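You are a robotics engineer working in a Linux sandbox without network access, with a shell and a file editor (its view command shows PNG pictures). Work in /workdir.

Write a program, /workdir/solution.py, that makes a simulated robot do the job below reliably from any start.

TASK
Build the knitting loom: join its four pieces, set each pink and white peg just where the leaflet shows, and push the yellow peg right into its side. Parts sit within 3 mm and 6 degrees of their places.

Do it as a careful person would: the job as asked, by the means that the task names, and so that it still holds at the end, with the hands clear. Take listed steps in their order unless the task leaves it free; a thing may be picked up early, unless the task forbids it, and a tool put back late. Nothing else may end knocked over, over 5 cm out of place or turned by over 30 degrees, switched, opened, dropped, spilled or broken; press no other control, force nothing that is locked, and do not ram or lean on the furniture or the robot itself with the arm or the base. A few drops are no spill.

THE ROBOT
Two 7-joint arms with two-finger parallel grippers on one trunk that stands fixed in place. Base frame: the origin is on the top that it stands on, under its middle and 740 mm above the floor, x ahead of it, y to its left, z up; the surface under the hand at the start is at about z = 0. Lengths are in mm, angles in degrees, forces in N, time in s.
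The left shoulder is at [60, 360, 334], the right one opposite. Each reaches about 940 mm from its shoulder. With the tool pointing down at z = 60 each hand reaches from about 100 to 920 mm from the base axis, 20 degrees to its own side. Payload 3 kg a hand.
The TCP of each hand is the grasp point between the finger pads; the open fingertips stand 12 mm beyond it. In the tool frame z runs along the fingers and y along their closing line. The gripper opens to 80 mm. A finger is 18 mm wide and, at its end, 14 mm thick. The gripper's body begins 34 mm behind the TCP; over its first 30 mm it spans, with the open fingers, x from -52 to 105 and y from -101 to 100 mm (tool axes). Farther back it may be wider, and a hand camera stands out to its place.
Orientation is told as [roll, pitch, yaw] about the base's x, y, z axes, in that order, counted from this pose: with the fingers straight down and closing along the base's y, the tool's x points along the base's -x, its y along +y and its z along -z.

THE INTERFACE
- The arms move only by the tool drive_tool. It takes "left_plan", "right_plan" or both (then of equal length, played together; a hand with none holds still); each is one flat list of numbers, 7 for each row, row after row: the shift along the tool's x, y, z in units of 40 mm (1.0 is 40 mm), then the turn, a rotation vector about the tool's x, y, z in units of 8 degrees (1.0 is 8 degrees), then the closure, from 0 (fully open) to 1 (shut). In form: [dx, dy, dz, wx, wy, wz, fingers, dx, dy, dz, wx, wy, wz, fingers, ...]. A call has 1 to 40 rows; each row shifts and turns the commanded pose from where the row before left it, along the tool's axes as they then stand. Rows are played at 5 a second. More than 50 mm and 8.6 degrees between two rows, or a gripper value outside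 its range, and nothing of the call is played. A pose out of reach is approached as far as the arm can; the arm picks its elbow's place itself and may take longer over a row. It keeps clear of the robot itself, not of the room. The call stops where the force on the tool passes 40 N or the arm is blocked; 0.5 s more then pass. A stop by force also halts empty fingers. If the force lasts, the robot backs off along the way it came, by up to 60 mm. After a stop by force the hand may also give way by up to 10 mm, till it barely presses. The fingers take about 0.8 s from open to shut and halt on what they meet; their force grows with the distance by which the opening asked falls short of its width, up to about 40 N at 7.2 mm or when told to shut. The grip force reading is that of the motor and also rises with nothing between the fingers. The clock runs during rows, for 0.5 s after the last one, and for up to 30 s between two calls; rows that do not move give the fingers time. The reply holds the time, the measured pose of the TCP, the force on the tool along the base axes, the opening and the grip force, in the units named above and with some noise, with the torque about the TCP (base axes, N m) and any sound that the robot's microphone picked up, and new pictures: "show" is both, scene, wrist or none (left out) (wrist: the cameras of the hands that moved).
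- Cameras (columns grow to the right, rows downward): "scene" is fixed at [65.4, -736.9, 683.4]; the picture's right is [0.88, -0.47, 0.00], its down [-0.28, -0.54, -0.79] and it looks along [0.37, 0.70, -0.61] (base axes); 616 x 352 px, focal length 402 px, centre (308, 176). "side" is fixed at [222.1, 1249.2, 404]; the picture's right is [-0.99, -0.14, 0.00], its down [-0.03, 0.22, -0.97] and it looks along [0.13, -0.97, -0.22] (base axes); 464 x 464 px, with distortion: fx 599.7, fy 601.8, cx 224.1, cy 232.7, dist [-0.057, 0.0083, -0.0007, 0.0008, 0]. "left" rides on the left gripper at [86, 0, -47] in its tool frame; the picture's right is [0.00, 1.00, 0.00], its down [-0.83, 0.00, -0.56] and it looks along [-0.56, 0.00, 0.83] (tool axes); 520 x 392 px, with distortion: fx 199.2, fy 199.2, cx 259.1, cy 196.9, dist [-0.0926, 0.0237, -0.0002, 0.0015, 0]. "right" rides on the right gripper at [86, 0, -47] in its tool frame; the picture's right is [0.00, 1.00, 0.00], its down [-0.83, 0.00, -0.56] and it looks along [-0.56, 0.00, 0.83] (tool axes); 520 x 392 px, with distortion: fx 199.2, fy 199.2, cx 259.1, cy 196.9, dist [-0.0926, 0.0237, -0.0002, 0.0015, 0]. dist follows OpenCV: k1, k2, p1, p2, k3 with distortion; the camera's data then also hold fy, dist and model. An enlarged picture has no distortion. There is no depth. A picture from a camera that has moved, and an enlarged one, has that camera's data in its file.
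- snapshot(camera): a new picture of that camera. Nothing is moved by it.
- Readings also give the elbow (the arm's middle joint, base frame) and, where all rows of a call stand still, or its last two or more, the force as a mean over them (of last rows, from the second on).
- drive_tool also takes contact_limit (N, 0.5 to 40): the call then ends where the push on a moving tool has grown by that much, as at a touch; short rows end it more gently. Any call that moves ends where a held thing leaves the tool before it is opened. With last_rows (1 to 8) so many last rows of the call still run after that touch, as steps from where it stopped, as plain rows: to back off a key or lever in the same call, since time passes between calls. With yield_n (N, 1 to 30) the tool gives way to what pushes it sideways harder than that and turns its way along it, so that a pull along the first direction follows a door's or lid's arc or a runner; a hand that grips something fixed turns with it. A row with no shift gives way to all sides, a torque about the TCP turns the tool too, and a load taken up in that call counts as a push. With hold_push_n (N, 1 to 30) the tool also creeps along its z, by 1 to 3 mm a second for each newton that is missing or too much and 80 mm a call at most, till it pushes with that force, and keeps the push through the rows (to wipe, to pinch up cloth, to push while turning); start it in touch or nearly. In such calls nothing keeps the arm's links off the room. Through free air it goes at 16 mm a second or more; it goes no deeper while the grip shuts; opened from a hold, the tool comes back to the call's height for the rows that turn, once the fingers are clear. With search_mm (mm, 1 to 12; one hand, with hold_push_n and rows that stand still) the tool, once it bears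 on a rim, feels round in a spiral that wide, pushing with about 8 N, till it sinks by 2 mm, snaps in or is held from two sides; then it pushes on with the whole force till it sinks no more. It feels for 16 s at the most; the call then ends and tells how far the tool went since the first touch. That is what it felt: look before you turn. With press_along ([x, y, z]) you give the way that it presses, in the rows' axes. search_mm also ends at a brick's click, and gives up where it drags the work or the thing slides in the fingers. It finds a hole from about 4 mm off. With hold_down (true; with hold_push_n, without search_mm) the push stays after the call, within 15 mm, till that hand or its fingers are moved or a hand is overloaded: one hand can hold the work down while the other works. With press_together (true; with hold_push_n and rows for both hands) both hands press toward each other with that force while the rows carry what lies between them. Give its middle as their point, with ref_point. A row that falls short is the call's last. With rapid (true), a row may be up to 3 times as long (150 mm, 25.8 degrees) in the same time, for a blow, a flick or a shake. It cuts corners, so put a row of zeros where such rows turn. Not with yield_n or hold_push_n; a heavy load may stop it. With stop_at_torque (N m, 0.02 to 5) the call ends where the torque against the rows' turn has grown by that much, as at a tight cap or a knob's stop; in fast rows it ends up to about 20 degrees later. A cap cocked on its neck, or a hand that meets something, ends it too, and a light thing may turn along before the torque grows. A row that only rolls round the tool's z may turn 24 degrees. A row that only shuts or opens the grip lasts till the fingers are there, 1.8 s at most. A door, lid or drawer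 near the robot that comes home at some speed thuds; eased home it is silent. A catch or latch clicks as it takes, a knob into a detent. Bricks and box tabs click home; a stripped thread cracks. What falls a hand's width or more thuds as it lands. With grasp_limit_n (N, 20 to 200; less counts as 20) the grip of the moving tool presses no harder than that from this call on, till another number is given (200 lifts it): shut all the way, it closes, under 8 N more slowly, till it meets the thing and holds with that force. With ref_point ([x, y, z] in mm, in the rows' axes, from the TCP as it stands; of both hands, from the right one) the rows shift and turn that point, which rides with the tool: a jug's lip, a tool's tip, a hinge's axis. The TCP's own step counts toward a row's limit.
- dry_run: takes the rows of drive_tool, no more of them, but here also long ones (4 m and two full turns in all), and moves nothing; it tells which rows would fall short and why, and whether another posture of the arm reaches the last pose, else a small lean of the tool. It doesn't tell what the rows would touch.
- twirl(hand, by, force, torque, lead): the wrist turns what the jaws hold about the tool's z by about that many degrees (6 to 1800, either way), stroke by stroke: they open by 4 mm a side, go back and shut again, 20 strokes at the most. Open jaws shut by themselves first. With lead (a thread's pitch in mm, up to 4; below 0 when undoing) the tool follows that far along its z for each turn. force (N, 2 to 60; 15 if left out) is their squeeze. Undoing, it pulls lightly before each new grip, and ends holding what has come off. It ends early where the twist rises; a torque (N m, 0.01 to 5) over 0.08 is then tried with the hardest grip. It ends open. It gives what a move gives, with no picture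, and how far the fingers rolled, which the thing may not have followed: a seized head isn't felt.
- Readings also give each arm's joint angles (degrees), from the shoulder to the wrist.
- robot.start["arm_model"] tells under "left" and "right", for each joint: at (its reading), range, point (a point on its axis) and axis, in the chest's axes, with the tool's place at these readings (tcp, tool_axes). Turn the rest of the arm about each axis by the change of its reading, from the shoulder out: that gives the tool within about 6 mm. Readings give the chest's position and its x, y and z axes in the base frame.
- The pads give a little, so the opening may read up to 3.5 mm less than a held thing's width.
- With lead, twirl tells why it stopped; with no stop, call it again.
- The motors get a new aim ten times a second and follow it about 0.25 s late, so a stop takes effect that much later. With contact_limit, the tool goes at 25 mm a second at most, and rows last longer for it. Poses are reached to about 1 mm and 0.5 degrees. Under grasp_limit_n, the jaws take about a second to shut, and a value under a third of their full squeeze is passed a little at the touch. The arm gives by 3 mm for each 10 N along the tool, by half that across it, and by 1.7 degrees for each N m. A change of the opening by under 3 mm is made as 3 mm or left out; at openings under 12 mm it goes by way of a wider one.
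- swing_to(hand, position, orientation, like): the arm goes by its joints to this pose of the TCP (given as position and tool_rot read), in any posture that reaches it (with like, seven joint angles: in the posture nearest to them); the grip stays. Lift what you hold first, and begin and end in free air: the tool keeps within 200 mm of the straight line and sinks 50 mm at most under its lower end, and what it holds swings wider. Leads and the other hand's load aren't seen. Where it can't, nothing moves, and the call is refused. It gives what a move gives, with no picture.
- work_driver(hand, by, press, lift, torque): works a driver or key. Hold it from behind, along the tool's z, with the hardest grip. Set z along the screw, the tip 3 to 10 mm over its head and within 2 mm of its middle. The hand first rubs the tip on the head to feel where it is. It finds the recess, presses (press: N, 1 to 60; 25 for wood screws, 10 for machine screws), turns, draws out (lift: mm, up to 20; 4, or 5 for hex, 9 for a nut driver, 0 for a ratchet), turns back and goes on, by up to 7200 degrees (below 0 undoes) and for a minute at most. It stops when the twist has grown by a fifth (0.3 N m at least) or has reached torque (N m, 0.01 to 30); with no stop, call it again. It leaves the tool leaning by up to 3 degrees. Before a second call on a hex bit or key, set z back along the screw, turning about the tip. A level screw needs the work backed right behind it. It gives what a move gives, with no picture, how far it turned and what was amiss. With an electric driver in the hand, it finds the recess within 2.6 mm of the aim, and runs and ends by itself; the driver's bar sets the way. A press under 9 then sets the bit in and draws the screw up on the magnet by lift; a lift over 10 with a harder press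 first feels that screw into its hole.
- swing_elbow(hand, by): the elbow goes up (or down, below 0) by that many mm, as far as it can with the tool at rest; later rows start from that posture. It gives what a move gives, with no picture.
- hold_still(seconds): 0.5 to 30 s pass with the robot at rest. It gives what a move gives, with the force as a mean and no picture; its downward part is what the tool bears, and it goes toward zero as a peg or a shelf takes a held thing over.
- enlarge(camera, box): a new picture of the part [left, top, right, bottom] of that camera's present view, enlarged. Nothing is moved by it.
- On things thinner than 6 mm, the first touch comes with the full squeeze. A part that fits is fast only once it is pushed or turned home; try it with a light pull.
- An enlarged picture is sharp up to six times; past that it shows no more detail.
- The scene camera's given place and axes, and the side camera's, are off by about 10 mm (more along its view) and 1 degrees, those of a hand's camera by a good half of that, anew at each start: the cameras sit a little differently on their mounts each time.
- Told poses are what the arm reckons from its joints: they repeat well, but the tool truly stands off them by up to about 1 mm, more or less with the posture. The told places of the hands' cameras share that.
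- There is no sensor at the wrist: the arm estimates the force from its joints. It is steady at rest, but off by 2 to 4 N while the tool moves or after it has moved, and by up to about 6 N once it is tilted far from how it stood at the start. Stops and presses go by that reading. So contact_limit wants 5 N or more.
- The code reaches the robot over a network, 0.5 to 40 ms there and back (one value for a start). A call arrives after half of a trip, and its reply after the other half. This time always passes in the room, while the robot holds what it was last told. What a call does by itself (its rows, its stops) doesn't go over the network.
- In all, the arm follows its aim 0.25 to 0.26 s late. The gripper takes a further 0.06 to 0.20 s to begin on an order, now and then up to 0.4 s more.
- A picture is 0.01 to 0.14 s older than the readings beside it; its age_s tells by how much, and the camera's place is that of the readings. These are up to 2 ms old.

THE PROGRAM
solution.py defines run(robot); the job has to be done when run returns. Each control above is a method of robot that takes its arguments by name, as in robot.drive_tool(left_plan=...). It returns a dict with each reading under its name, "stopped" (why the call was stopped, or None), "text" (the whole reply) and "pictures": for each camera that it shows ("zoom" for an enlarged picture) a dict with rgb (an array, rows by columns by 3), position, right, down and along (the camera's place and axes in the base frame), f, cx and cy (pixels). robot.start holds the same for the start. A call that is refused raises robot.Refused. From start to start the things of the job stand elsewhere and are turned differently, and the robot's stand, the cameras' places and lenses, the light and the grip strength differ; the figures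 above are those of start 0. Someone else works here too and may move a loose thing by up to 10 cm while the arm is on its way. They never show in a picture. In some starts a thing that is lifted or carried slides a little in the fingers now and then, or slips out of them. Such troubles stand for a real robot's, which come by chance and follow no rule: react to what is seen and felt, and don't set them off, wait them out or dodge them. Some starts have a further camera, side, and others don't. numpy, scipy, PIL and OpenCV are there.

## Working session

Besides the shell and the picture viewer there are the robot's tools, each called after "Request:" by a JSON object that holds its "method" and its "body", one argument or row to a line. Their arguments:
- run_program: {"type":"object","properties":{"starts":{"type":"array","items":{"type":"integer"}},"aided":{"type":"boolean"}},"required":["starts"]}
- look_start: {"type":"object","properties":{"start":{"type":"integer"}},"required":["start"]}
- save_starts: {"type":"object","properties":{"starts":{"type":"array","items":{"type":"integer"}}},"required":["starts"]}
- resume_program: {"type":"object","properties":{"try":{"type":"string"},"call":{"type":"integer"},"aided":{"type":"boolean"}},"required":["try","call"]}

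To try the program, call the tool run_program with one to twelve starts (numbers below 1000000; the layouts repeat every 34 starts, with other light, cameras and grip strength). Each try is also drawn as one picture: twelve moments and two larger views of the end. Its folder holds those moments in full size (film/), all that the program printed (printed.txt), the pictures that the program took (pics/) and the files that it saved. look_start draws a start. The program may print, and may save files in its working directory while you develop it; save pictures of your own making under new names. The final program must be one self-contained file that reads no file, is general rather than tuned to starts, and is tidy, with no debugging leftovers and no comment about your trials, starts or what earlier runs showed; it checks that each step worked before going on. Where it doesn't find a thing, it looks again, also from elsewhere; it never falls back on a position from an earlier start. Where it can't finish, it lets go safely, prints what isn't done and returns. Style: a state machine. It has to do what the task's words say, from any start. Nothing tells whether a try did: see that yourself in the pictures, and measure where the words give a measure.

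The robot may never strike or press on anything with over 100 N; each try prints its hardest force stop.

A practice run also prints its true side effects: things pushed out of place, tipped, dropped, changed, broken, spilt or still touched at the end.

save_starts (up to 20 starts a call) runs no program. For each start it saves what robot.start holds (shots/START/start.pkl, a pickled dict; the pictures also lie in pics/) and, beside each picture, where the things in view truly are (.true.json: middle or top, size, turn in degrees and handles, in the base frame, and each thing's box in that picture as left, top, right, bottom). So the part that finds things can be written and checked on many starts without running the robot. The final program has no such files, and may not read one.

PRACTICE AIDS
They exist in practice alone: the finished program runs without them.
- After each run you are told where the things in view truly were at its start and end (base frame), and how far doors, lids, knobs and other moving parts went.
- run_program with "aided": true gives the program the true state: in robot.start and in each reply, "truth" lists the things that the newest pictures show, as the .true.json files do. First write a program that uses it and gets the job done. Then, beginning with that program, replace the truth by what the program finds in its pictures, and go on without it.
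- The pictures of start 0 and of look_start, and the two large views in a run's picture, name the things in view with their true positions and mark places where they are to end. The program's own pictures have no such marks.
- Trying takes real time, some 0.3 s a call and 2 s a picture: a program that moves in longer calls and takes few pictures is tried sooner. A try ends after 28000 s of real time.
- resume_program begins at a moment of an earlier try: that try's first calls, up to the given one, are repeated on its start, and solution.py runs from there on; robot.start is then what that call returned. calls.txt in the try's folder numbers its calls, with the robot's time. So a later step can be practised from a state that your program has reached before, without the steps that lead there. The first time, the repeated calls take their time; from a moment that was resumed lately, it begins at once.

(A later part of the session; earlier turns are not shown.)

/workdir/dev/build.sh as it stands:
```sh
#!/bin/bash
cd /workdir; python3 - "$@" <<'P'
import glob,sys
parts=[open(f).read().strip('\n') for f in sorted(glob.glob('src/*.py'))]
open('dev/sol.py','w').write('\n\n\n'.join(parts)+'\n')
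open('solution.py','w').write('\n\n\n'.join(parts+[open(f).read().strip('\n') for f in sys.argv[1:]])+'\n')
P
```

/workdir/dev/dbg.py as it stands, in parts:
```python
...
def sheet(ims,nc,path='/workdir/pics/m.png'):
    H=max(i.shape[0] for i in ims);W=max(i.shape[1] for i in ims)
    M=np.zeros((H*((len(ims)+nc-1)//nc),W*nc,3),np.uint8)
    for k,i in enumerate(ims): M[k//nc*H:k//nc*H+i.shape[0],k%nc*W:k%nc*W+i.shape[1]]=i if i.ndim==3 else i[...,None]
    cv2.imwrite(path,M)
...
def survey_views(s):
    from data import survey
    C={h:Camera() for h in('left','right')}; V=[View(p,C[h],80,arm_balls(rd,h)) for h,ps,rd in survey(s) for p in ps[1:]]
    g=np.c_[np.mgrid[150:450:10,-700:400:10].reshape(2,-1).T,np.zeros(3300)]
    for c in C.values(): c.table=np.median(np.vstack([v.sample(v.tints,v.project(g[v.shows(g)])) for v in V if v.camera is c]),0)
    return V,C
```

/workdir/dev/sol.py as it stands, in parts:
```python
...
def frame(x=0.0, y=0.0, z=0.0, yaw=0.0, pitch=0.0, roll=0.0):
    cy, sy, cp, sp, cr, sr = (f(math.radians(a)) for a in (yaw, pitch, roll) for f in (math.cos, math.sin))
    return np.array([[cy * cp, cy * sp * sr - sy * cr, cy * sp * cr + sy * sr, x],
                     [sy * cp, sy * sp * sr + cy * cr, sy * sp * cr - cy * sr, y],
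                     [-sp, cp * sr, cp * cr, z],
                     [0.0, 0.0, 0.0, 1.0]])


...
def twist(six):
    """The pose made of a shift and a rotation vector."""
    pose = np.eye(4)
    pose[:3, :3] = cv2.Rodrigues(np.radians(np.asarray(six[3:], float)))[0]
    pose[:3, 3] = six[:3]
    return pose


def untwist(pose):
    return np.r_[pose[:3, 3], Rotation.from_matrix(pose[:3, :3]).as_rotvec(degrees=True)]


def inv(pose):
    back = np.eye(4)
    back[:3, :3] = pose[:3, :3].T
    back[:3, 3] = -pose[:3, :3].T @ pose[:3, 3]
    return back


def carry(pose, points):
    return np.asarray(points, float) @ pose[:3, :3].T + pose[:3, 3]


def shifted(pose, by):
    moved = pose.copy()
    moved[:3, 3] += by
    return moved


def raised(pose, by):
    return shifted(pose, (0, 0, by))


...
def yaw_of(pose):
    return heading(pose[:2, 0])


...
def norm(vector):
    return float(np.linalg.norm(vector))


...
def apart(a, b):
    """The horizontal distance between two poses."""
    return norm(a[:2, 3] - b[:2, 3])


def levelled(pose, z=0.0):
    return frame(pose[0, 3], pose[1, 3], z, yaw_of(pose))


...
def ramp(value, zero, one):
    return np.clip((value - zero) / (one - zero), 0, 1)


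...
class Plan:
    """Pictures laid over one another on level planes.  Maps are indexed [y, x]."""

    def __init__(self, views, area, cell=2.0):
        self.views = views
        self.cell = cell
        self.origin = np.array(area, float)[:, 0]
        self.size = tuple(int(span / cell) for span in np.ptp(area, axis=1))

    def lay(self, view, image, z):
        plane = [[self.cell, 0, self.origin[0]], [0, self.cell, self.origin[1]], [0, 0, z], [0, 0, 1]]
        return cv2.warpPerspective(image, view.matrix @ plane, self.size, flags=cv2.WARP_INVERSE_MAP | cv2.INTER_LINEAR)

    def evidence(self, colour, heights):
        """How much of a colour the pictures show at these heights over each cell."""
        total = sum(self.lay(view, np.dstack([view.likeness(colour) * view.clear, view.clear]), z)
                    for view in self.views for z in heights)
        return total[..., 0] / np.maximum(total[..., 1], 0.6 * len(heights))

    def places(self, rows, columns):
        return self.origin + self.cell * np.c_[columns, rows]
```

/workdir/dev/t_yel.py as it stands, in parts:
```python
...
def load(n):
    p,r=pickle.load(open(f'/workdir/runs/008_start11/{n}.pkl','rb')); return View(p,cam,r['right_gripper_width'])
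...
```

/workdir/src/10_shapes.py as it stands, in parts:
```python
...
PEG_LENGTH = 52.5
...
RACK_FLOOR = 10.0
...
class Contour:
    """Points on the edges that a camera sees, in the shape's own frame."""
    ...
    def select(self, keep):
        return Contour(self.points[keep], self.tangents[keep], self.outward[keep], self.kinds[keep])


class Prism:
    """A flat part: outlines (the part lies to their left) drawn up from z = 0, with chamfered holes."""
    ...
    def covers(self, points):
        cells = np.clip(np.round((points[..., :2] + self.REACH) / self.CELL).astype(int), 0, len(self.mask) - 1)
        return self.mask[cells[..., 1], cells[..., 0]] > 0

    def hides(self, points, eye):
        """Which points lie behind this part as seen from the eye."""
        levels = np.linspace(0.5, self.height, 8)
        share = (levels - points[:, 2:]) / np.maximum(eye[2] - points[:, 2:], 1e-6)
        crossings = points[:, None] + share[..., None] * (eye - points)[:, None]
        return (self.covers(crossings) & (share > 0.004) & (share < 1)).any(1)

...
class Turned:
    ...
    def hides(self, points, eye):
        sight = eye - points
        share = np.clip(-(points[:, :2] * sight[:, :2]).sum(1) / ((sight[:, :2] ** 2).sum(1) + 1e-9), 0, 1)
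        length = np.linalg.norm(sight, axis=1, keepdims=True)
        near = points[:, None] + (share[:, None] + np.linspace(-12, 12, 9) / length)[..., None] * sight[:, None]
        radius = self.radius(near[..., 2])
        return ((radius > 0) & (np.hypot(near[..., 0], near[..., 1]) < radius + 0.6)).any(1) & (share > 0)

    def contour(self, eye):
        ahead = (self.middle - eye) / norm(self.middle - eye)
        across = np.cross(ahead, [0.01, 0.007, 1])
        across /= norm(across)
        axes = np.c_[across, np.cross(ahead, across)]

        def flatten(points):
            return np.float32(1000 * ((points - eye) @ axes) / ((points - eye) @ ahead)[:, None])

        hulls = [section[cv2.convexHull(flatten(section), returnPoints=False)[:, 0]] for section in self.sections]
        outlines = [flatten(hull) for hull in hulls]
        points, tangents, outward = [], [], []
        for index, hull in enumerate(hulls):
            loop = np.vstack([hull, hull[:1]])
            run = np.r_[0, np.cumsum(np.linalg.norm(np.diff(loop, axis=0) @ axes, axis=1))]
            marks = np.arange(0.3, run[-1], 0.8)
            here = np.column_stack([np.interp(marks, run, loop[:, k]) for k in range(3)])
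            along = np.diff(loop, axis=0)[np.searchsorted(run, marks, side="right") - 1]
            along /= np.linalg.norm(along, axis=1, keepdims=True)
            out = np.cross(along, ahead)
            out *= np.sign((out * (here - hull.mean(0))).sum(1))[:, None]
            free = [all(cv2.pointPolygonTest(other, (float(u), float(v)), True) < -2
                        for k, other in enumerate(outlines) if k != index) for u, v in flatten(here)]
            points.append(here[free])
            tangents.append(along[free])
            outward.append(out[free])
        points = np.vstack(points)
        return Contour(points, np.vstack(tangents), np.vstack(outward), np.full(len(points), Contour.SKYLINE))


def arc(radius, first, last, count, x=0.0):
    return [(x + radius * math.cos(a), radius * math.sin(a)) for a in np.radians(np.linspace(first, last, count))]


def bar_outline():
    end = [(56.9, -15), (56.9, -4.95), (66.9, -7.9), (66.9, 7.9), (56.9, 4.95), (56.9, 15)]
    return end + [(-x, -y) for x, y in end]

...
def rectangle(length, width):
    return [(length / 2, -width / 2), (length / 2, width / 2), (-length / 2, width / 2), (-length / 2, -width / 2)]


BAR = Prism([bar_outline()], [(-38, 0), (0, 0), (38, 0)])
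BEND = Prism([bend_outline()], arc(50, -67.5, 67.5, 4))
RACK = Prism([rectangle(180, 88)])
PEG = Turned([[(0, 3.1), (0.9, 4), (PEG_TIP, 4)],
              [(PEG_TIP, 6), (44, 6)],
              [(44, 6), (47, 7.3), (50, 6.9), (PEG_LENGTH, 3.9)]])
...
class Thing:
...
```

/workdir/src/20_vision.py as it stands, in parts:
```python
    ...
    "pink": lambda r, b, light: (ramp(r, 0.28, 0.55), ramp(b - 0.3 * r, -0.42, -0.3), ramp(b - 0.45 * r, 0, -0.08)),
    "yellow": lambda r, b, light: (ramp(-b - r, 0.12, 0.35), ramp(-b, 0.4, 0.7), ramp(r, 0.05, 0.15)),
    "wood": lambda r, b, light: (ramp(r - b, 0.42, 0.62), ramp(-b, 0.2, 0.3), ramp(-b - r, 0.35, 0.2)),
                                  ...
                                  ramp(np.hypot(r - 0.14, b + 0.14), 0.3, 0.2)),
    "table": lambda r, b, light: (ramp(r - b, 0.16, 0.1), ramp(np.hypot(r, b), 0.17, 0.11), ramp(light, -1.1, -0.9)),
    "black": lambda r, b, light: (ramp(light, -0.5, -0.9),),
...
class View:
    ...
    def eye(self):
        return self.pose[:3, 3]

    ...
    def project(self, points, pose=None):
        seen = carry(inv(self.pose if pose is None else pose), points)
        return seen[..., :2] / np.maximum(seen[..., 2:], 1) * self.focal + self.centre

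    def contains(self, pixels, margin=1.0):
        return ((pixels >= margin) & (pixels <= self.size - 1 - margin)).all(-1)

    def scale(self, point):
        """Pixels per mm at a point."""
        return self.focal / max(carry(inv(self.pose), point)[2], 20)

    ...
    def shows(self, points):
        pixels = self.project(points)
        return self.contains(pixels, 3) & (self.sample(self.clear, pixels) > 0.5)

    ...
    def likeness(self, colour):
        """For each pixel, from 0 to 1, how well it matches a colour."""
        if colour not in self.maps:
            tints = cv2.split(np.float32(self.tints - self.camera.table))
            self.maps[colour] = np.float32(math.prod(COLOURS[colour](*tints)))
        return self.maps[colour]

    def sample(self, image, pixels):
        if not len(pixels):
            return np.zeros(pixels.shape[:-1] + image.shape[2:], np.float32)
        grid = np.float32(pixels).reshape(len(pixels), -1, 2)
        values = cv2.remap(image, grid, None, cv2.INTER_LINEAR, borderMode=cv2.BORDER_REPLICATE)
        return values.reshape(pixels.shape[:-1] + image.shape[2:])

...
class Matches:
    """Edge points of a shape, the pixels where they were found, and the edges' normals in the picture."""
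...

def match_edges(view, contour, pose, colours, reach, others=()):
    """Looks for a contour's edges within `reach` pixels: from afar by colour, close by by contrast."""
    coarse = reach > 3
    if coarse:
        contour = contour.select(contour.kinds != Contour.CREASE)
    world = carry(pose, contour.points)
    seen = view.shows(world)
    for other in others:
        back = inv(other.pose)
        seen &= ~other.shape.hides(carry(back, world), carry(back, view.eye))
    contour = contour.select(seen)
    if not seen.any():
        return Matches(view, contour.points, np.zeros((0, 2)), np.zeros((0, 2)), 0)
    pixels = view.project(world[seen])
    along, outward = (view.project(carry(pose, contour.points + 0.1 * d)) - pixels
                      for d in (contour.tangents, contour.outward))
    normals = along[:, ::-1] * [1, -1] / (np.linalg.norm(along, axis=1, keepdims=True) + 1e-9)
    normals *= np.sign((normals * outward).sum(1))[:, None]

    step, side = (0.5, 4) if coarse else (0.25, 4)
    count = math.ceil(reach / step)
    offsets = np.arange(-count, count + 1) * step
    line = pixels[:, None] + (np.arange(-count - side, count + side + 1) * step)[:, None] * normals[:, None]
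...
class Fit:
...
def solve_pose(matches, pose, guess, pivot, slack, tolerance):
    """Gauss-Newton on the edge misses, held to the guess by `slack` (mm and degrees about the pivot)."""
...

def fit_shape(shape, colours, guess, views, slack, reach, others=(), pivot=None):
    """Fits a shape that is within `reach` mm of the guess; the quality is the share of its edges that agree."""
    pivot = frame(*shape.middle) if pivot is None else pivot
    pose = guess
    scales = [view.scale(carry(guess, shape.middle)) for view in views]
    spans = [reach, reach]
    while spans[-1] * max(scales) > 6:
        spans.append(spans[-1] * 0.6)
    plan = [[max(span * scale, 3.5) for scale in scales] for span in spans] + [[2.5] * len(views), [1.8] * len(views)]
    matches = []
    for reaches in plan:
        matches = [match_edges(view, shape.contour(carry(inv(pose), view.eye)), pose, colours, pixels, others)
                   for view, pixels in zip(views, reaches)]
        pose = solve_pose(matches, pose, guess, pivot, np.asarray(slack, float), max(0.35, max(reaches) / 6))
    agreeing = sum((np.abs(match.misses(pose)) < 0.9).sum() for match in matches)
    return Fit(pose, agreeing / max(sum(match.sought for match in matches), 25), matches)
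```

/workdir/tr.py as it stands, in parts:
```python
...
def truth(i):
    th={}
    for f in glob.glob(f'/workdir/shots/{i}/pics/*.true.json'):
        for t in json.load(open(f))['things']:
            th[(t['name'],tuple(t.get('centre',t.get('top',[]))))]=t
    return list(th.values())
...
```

View /workdir/pics/m.png

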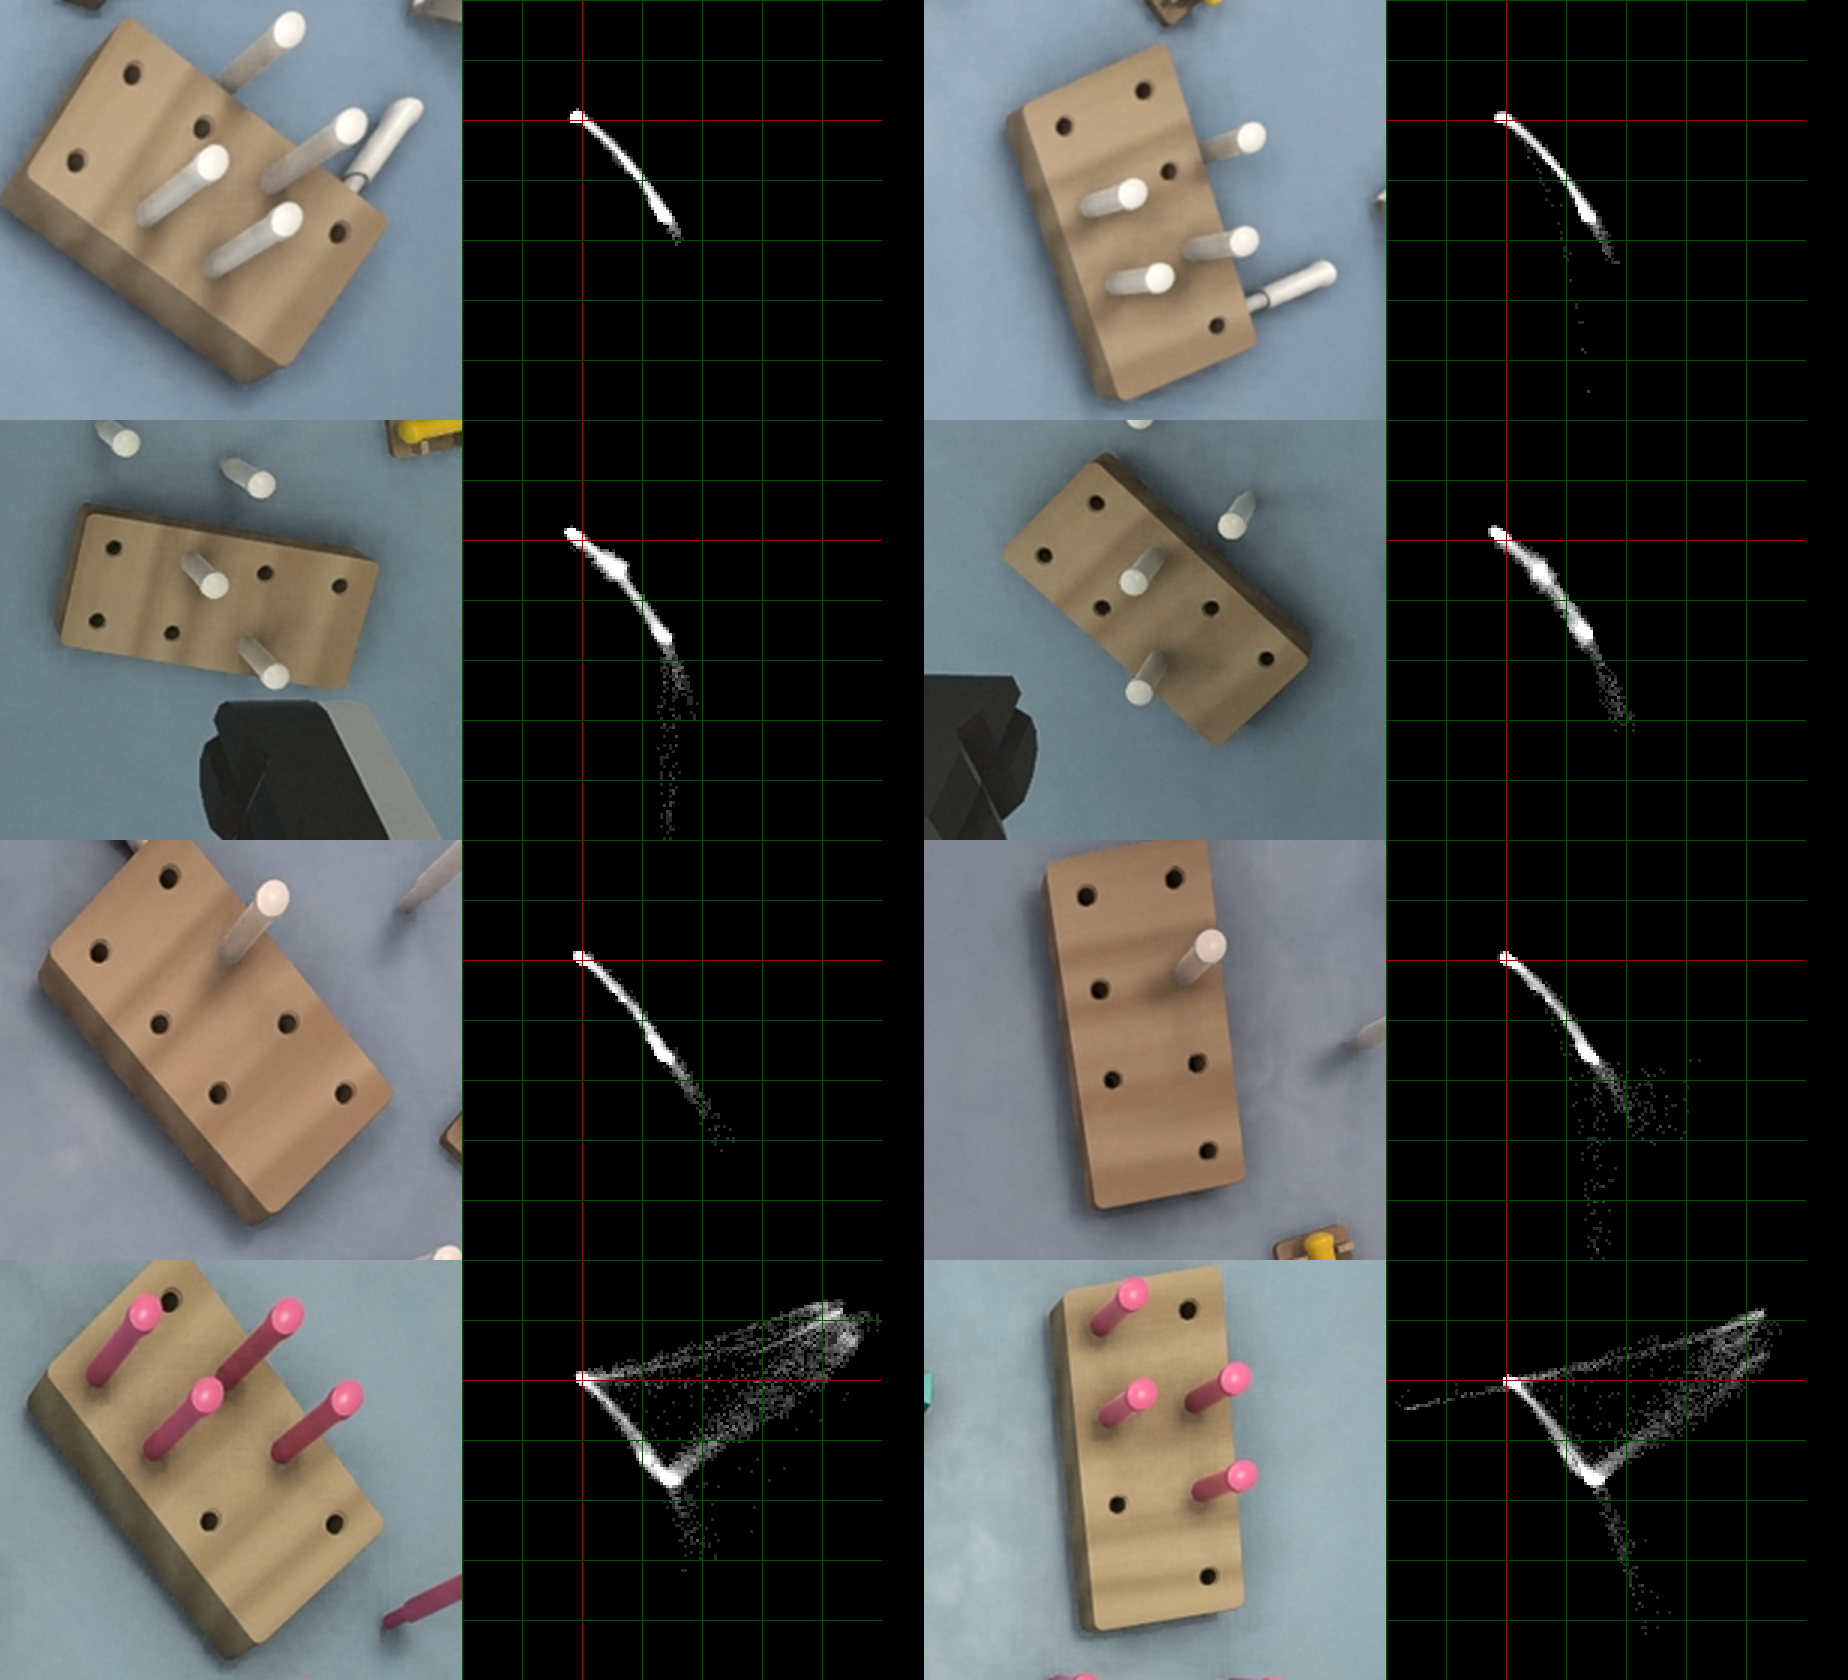

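```bash
cd /workdir && python3 - <<'E'
s=open('src/20_vision.py').read()
a=s.index('    "yellow": lambda'); b=s.index('    "table": lambda')
s=s[:a]+'''    "yellow": lambda r, b, light: (ramp(-b - 1.5 * r, 0.05, 0.3), ramp(-b, 0.4, 0.7), ramp(r, 0.05, 0.15)),
    "wood": lambda r, b, light: (ramp(r - b, 0.38, 0.52), ramp(-b, 0.15, 0.24), ramp(-b - 1.5 * r, 0.25, 0.1)),
    "white": lambda r, b, light: (ramp(r - b + 0.4 * np.clip(light, 0, 0.3), 0.06, 0.22), ramp(r - b, 0.53, 0.4),
                                  ramp(np.abs(r + b), 0.2, 0.12), ramp(light, -1.0, -0.7)),
'''+s[b:]
a=s.index('def match_edges'); b=s.index('    along, outward = (view')
s=s[:a]+'''def in_sight(view, points, others):
    seen = view.shows(points)
    for other in others:
        back = inv(other.pose)
        seen[seen] = ~other.shape.hides(carry(back, points[seen]), carry(back, view.eye))
    return seen


def visible_contour(view, shape, pose, others=()):
    contour = shape.contour(carry(inv(pose), view.eye))
    return contour.select(in_sight(view, carry(pose, contour.points), others))


def match_edges(view, contour, pose, colours, reach):
    """Looks for a contour's edges within `reach` pixels: from afar by colour, close by by contrast."""
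    coarse = reach > 3
    if coarse:
        contour = contour.select(contour.kinds != Contour.CREASE)
    if not len(contour.points):
        return Matches(view, contour.points, np.zeros((0, 2)), np.zeros((0, 2)), 0)
    pixels = view.project(carry(pose, contour.points))
'''+s[b:]
a=s.index('def fit_shape')
s=s[:a]+'''def fit_shape(shape, colours, guess, views, slack, reach, others=(), axes=np.eye(4)):
    """Fits a shape that is within `reach` mm of the guess and perhaps behind some others.

    The slack counts along the given axes.  The quality is the share of the shape's edges that agree.
    """
    middle = carry(guess, shape.middle)
    pivot = inv(guess) @ shifted(axes, middle - axes[:3, 3])
    views = [view for view in views if view.shows(carry(guess, shape.bounds)).mean() > 0.1]
    pose, matches = guess, []
    if views:
        scales = np.array([view.scale(middle) for view in views])
        spans = [reach]
        while spans[-1] * scales.max() > 5:
            spans.append(spans[-1] * 0.6)
        for reaches in [np.maximum(span * scales, 3.5) for span in spans] + [[2.5] * len(views), [1.8] * len(views)]:
            matches = [match_edges(view, visible_contour(view, shape, pose, others), pose, colours, pixels)
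                       for view, pixels in zip(views, reaches)]
            pose = solve_pose(matches, pose, guess, pivot, np.asarray(slack, float), max(0.35, max(reaches) / 6))
    agreeing = sum((np.abs(match.misses(pose)) < 0.9).sum() for match in matches)
    return Fit(pose, agreeing / max(sum(match.sought for match in matches), 25), matches)
'''
open('src/20_vision.py','w').write(s)
s=open('src/10_shapes.py').read()
a=s.index("        hulls = [section[cv2"); b=s.index("def arc(")
s=s[:a]+'''        hulls = [section[cv2.convexHull(flatten(section), returnPoints=False)[:, 0]] for section in self.sections]
        outlines = [flatten(hull) for hull in hulls]
        points, tangents, outward = [], [], []
        for index, hull in enumerate(hulls):
            loop = np.vstack([hull, hull[:1]])
            run = np.r_[0, np.cumsum(np.linalg.norm(np.diff(loop, axis=0) @ axes, axis=1))]
            marks = np.arange(0.3, run[-1], 0.8)
            here = np.column_stack([np.interp(marks, run, loop[:, k]) for k in range(3)])
            along = np.diff(loop, axis=0)[np.searchsorted(run, marks, side="right") - 1]
            along /= np.linalg.norm(along, axis=1, keepdims=True)
            out = np.cross(along, ahead)
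            out *= np.sign((out * (here - hull.mean(0))).sum(1))[:, None]
            free = np.all([outside(flatten(here), other) > 2 for k, other in enumerate(outlines) if k != index], axis=0)
            points.append(here[free])
            tangents.append(along[free])
            outward.append(out[free])
        points = np.vstack(points)
        return Contour(points, np.vstack(tangents), np.vstack(outward), np.full(len(points), Contour.SKYLINE))


def outside(points, hull):
    """How far points lie outside a convex polygon that runs anticlockwise."""
    normals = (np.roll(hull, -1, 0) - hull)[:, ::-1] * [1, -1]
    normals = normals / (np.linalg.norm(normals, axis=1, keepdims=True) + 1e-9)
    return (points @ normals.T - (hull * normals).sum(1)).max(1)


'''+s[b:]
s=s.replace("RACK = Prism([rectangle(180, 88)])","RACK = Prism([rectangle(176, 88)], height=24.0)")
open('src/10_shapes.py','w').write(s)
E
cat > src/30_finding.py <<'E'
# ---------------------------------------------------------------- finding things

ON_TABLE = (6, 6, 0.7, 0.4, 0.4, 8)
LYING_HEIGHTS = {"pink": 6.4, "white": 6.4, "yellow": 15.7}


class Plan:
    """Pictures laid over one another on level planes.  Maps are indexed [y, x]."""

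    def __init__(self, views, area, cell=2.0):
        self.views = views
        self.cell = cell
        self.origin = np.array(area, float)[:, 0]
        self.size = tuple(int(span / cell) for span in np.ptp(area, axis=1))

    def lay(self, view, image, z):
        plane = [[self.cell, 0, self.origin[0]], [0, self.cell, self.origin[1]], [0, 0, z], [0, 0, 1]]
        return cv2.warpPerspective(image, view.matrix @ plane, self.size, flags=cv2.WARP_INVERSE_MAP | cv2.INTER_LINEAR)

    def evidence(self, colour, heights):
        """How much of a colour the pictures show at these heights over each cell."""
        shown, weight = (sum(self.lay(view, image(view), z) for view in self.views for z in heights)
                         for image in (lambda view: view.likeness(colour) * view.clear, lambda view: view.clear))
        return shown / np.maximum(weight, 0.6 * len(heights))

    def places(self, rows, columns):
        return self.origin + self.cell * np.c_[columns, rows]

    def spot(self, evidence, outline, yaws, least, count, band=(3, 8)):
        """Poses at which an outline is filled with evidence and a band round it isn't, the best first."""
        half = math.ceil((np.linalg.norm(outline, axis=1).max() + band[1]) / self.cell)
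        scores = []
        for yaw in yaws:
            inside = np.zeros((2 * half + 1,) * 2, np.uint8)
            corners = np.array(outline) @ frame(yaw=yaw)[:2, :2].T / self.cell + half
            cv2.fillPoly(inside, [np.int32(np.round(corners * 16))], 1, shift=4)
            away = cv2.distanceTransform(1 - inside, cv2.DIST_L2, 5) * self.cell
            ring = (away >= band[0]) & (away <= band[1])
            scores.append(cv2.filter2D(evidence, -1, np.float32(inside / inside.sum() - ring / ring.sum())))
        best = np.max(scores, 0)
        rows, columns = np.nonzero((best >= cv2.dilate(best, np.ones((7, 7)))) & (best > least))
        order = np.argsort(-best[rows, columns])[:count]
        return [frame(*self.places(row, column)[0], 0, yaws[np.argmax([score[row, column] for score in scores])])
                for row, column in zip(rows[order], columns[order])]


def find_flat(plan, shape, colour, count, others=()):
    """Up to `count` pieces or racks of one shape and colour, with their fits."""
    yaws = np.arange(0, 360 if shape is BEND else 180, 7.5)
    outline = shape.outlines[0] - shape.middle[:2]
    found = []
    for place in plan.spot(plan.evidence(colour, [shape.height * 0.7]), outline, yaws, 0.4, count + 3):
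        if all(norm(place[:2, 3] - thing.place[:2]) > 28 for thing, _ in found):
            guess = place @ frame(*-shape.middle[:2])
            fits = [fit_shape(shape, [colour], guess, [view], ON_TABLE, 10, others) for view in plan.views]
            fits = [fit for fit in fits if sum(match.sought for match in fit.matches) > 80]
            if fits and np.mean([fit.quality for fit in fits]) > 0.5:
                found.append((Thing(shape, colour, levelled(max(fits, key=lambda fit: fit.quality).pose)), fits))
    return sorted(found, key=lambda item: -np.mean([fit.quality for fit in item[1]]))[:count]


def lying_pose(place, colour):
    """A peg that lies with its middle at this place and its head toward the place's x."""
    return raised(place, LYING_HEIGHTS[colour]) @ frame(pitch=90) @ frame(z=-PEG_LENGTH / 2)


def floor_under(place, things):
    """The height of the tip of a peg that stands at this place."""
    on_rack = any(thing.shape is RACK and RACK.covers(carry(inv(thing.pose), place[:3, 3])) for thing in things)
    return RACK_FLOOR if on_rack else 0.0


def peg_colouring(view, colour, pose, others):
    """Points along a peg that the view should show, and how much of its colour is seen there."""
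    points = carry(pose, np.outer(np.linspace(16, 50, 9), [0, 0, 1]))
    points = points[in_sight(view, points, others)]
    return points, view.sample(view.likeness(colour), view.project(points))


def find_pegs(plan, colour, things):
    """The pegs of one colour, standing or lying, that aren't among the things; the surest first."""
    lying = plan.spot(plan.evidence(colour, [LYING_HEIGHTS[colour]]), rectangle(46, 8), np.arange(0, 180, 10), 0.3, 8)
    guesses = [lying_pose(place @ frame(yaw=turn), colour) for place in lying for turn in (0, 180)]
    if colour != "yellow":
        standing = plan.spot(plan.evidence(colour, [28, 38, 48]), arc(3.5, 0, 330, 12), [0], 0.16, 18, (6, 11))
        guesses += [raised(place, floor_under(place, things)) for place in standing]
    candidates = []
    for guess in guesses:
        near = [thing for thing in things if apart(thing.pose, guess) < (90 if thing.shape is PEG else 200)]
        fit = fit_shape(PEG, [colour], guess, plan.views, ON_TABLE, 5, near)
        shades = np.concatenate([peg_colouring(view, colour, fit.pose, near)[1] for view in plan.views])
        if len(shades) > 3 and fit.quality > 0.4 and shades.mean() > 0.5:
            candidates.append((fit.quality + 0.3 * shades.mean(), fit.pose, near))
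    found = []
    for score, pose, near in sorted(candidates, key=lambda candidate: -candidate[0]):
        peg = Thing(PEG, colour, pose)
        before, after = (sum(len(peg_colouring(view, colour, pose, hiding)[0]) for view in plan.views)
                         for hiding in (near, near + found))
        if after > 0.45 * before and all(norm(peg.place - other.place) > 12 for other in near + found):
            peg.score = score
            found.append(peg)
    return found


# ---------------------------------------------------------------- calibrating the cameras

PAD_CORNERS = np.array([(7.7, 9.8, 10.4), (9.3, 9.0, -5.0), (-6.8, 7.5, -6.4)])


def pad_contour(width):
    """The edges of the black finger pads, in the tool's frame."""
    tip, near, far = PAD_CORNERS + [0, width / 2, 0]
    inward = np.array([0, -5, 0])
    edges = [(tip + inward, tip), (tip, near), (near, far), (far, far + inward)]
    points = np.vstack([np.linspace(a, b, 10)[1:-1] for a, b in edges])
    tangents = np.repeat([(b - a) / norm(b - a) for a, b in edges], 8, axis=0)
    outward = np.repeat([(0, 0, 1), (0, 1, 0), (0, 1, 0), (-1, 0, 0)], 8, axis=0)
    both = [np.vstack([part, part * [1, -1, 1]]) for part in (points, tangents, outward)]
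    return Contour(*both, np.full(64, Contour.SKYLINE))


def match_pads(view, reach):
    contour = pad_contour(view.width)
    contour = contour.select(view.contains(view.project(carry(view.tool, contour.points)), 8))
    return match_edges(view, contour, view.tool, ["black"], reach)


def learn_table_colour(camera, views):
    grid = np.c_[np.mgrid[150:450:10, -700:400:10].reshape(2, -1).T, np.zeros(3300)]
    camera.table = np.median(np.vstack([view.sample(view.tints, view.project(grid[view.shows(grid)]))
                                        for view in views]), axis=0)


def find_pads(camera, views):
    """Tries out shifts of the camera on its mount until the pads are where they belong."""
    shifts = np.mgrid[-12:12.1:1.2, -12:12.1:1.2, -12:12.1:2].reshape(3, -1).T
    scores = np.zeros(len(shifts))
    for view in views:
        contour = pad_contour(view.width)
        for sign in (1, -1):
            points = carry(view.tool, (contour.points - 1.5 * sign * contour.outward)[::2])
            points = points[view.contains(view.project(points, view.told))]
            if len(points):
                pixels = view.project(points - (shifts @ view.told[:3, :3].T)[:, None], view.told)
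                scores += sign * view.sample(view.likeness("black"), pixels).sum(1)
    camera.error = frame(*shifts[scores.argmax()])


def adjust(cameras, pads, sightings):
    """Finds the cameras' errors and the things' places that agree best with all the matched edges."""
    def settle(values):
        for camera, six in zip(cameras, values[:6 * len(cameras)].reshape(-1, 6)):
            camera.error = twist(six)
        for (thing, _), (x, y, yaw) in zip(sightings, values[6 * len(cameras):].reshape(-1, 3)):
            thing.pose = frame(x, y, 0, yaw)

    def weighed(match, pose, spread):
        return match.misses(pose) / (match.view.scale(pose[:3, 3]) * spread * math.sqrt(len(match.points) / 4 + 1))

    def misses(values):
        settle(values)
        return np.concatenate([values[:6 * len(cameras)] / np.tile([5, 5, 5, 0.5, 0.5, 0.5], len(cameras))]
                              + [weighed(match, match.view.tool, 0.15) for match in pads]
                              + [weighed(match, thing.pose, 0.7) for thing, fits in sightings
                                 for fit in fits for match in fit.matches])

    start = [untwist(camera.error) for camera in cameras]
    start += [[*thing.pose[:2, 3], yaw_of(thing.pose)] for thing, _ in sightings]
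    settle(least_squares(misses, np.concatenate(start), loss="soft_l1", f_scale=0.5, max_nfev=15).x)
E
sh dev/build.sh; cd dev; cat > t_find.py <<'E'
from dbg import *
import time
sys.path.insert(0,'..'); from tr import truth
for s in map(int,sys.argv[1:]):
    V,C=survey_views(s); t=time.time(); cams=list(C.values())
    for c in cams: find_pads(c,[v for v in V if v.camera is c])
    for reach in (6,2.5):
        pads=[match_pads(v,reach) for v in V]; adjust(cams,pads,[])
    print(s,'pads',[untwist(c.error) for c in cams],sum(len(m.points) for m in pads),np.std(np.concatenate([m.misses(m.view.tool) for m in pads])).round(2),round(time.time()-t,1))
    P=Plan(V,((20,680),(-1000,620)))
    S=[x for sh,c,n in((BAR,'purple',1),(BAR,'teal',1),(BEND,'teal',2),(RACK,'wood',2)) for x in find_flat(P,sh,c,n)]
    adjust(cams,pads,S)
    print('  all',[untwist(c.error) for c in cams],round(time.time()-t,1))
    T=truth(s)
    for th,fits in S:
        d=min((np.array(t['centre'])-th.place for t in T),key=norm)
        print('    ',th.colour,th.place,round(yaw_of(th.pose)),d if th.shape is not RACK else '',np.array([f.quality for f in fits]))
    pickle.dump(([c.error for c in cams],[(th.colour,[BAR,BEND,RACK].index(th.shape),th.pose) for th,_ in S]),open(f'cal{s}.pkl','wb'))
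E
python3 t_find.py 0 10 22
```

```text
0 pads [array([ -6.96,   2.44, -10.58,   0.65,   0.29,  -0.4 ]), array([ -2.24,   0.93, -11.47,   0.48,   0.26,   0.07])] 576 0.37 0.6
  all [array([ -6.96,   1.41, -10.15,   0.07,   0.31,  -0.32]), array([ -2.68,  -0.42, -10.89,  -0.29,   0.45,   0.02])] 5.4
     purple [ 206.41 -141.65   11.  ] 105 [ 0.59 -0.35  0.  ] [0.86 0.81 0.94 0.99 1.   0.97 0.98 0.99 0.82]
     teal [362.72 152.29  11.  ] 20 [0.28 0.71 0.  ] [0.98 0.98 0.98 0.99 1.   0.99 0.75 0.79 0.99 0.99]
     teal [271.36 -12.32  11.  ] -94 [0.64 0.32 0.  ] [0.99 0.96 0.96 0.88 0.83 0.98 0.97 0.97 0.83 0.83]
     teal [ 433.66 -104.46   11.  ] -67 [-6.66 -1.54  0.  ] [0.99 0.43 0.49 0.43 0.41 0.51 0.44 0.41 0.48]
10 pads [array([ 1.8 ,  4.7 ,  8.1 , -0.65, -0.  , -0.21]), array([ 3.93, -0.22,  2.25,  0.04,  0.3 , -0.26])] 575 0.31 0.5
  all [array([ 1.89,  4.37,  8.24, -0.88, -0.01, -0.1 ]), array([ 3.17, -0.2 ,  2.16,  0.07,  0.65, -0.35])] 4.7
     purple [ 215.72 -572.92   11.  ] 92 [-0.72 -0.08  0.  ] [0.95 0.8  0.97 0.97]
     teal [ 244.77 -369.57   11.  ] 78 [-0.77  0.57  0.  ] [0.82 0.82 0.99 1.   0.82 0.84 1.   0.99]
     teal [ 101.75 -570.     11.  ] 109 [-0.75 -0.    0.  ] [0.94 0.91 0.89 0.95 0.97]
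     teal [ 379.08 -582.42   11.  ] -50 [-1.08 -0.58  0.  ] [0.94 0.91 0.97 0.93 0.96 0.39]
     wood [ 312.42 -197.2    12.  ] -1  [0.35 0.33 0.58 0.66 0.95 0.13 0.53 0.59]
22 pads [array([-2.47, -2.62, -8.25, -0.01,  0.07, -0.16]), array([ 2.78,  1.  ,  2.54, -0.39,  0.24,  0.33])] 558 0.31 0.5
  all [array([-3.43, -3.56, -7.77, -0.56,  0.46, -0.33]), array([ 2.71,  0.73,  2.6 , -0.55,  0.27,  0.33])] 5.6
     purple [278.11 -88.02  11.  ] 33 [-0.11  0.02  0.  ] [1.   0.97 0.96 0.96 0.98 0.97 0.99 1.   1.  ]
     teal [124.81  -2.92  11.  ] 105 [ 0.19 -0.08  0.  ] [0.99 0.99 0.75 0.77 0.99 0.99 0.96 0.95]
     teal [ 74.77 181.75  11.  ] -122 [0.23 0.25 0.  ] [0.99 0.99 0.96 0.94 0.95]
     teal [366.89  83.12  11.  ] 68 [ 0.11 -0.12  0.  ] [0.95 0.98 0.98 0.99 0.99 0.97 0.92 0.88]
     wood [354.04 280.18  12.  ] 24  [0.4  0.99 0.51 0.35 0.65 0.67 0.84 0.33]
     wood [ 282.98 -275.88   12.  ] 0  [0.52 0.38 0.58 0.77 0.57 0.36 0.67]
```

```bash
cd /workdir/dev && cat > t_rack.py <<'E'
from dbg import *
ims=[]
for s,k in((10,-1),(22,-1),(22,-2)):
    V,C=survey_views(s); E,S=pickle.load(open(f'cal{s}.pkl','rb'))
    for c,e in zip(C.values(),E): c.error=e
    pose=S[k][2]; p=np.array([170,82,24.])
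    for it,reach in enumerate((10,5,3,2)):
        sh=Prism([rectangle(*p[:2])],height=p[2]); fits=[fit_shape(sh,['wood'],pose,[v],ON_TABLE,reach) for v in V]
        M=[match_edges(v,visible_contour(v,sh,f.pose),f.pose,['wood'],max(reach*.8,2.5)) for f in fits for v in [m.view for m in f.matches]]
        def res(x): 
            return np.concatenate([Matches(m.view,m.points*x[3:]/p,m.pixels,m.normals,0).misses(frame(x[0],x[1],0,x[2])) for m in M])
        x=least_squares(res,[*pose[:2,3],yaw_of(pose),*p],loss='cauchy',f_scale=.7).x; p=x[3:]; pose=frame(x[0],x[1],0,x[2])
    print(x)
    for m in M[:3]:
        if m.sought>200:
            g=np.mgrid[-55:55:.25,-100:100:.25]; pts=np.dstack([g[1],g[0],np.full(g[0].shape,p[2])])
            ims.append(m.view.sample(m.view.rgb,m.view.project(carry(pose,pts)))[...,::-1])
sheet(ims[:4],2)
E
python3 t_rack.py
```

```text
[ 310.03 -194.46   -0.5   169.42   79.22   23.58]
[ 285.   -279.42    0.06  169.63   79.36   23.26]
[354.49 284.2   23.55 169.07  78.92  24.61]
```

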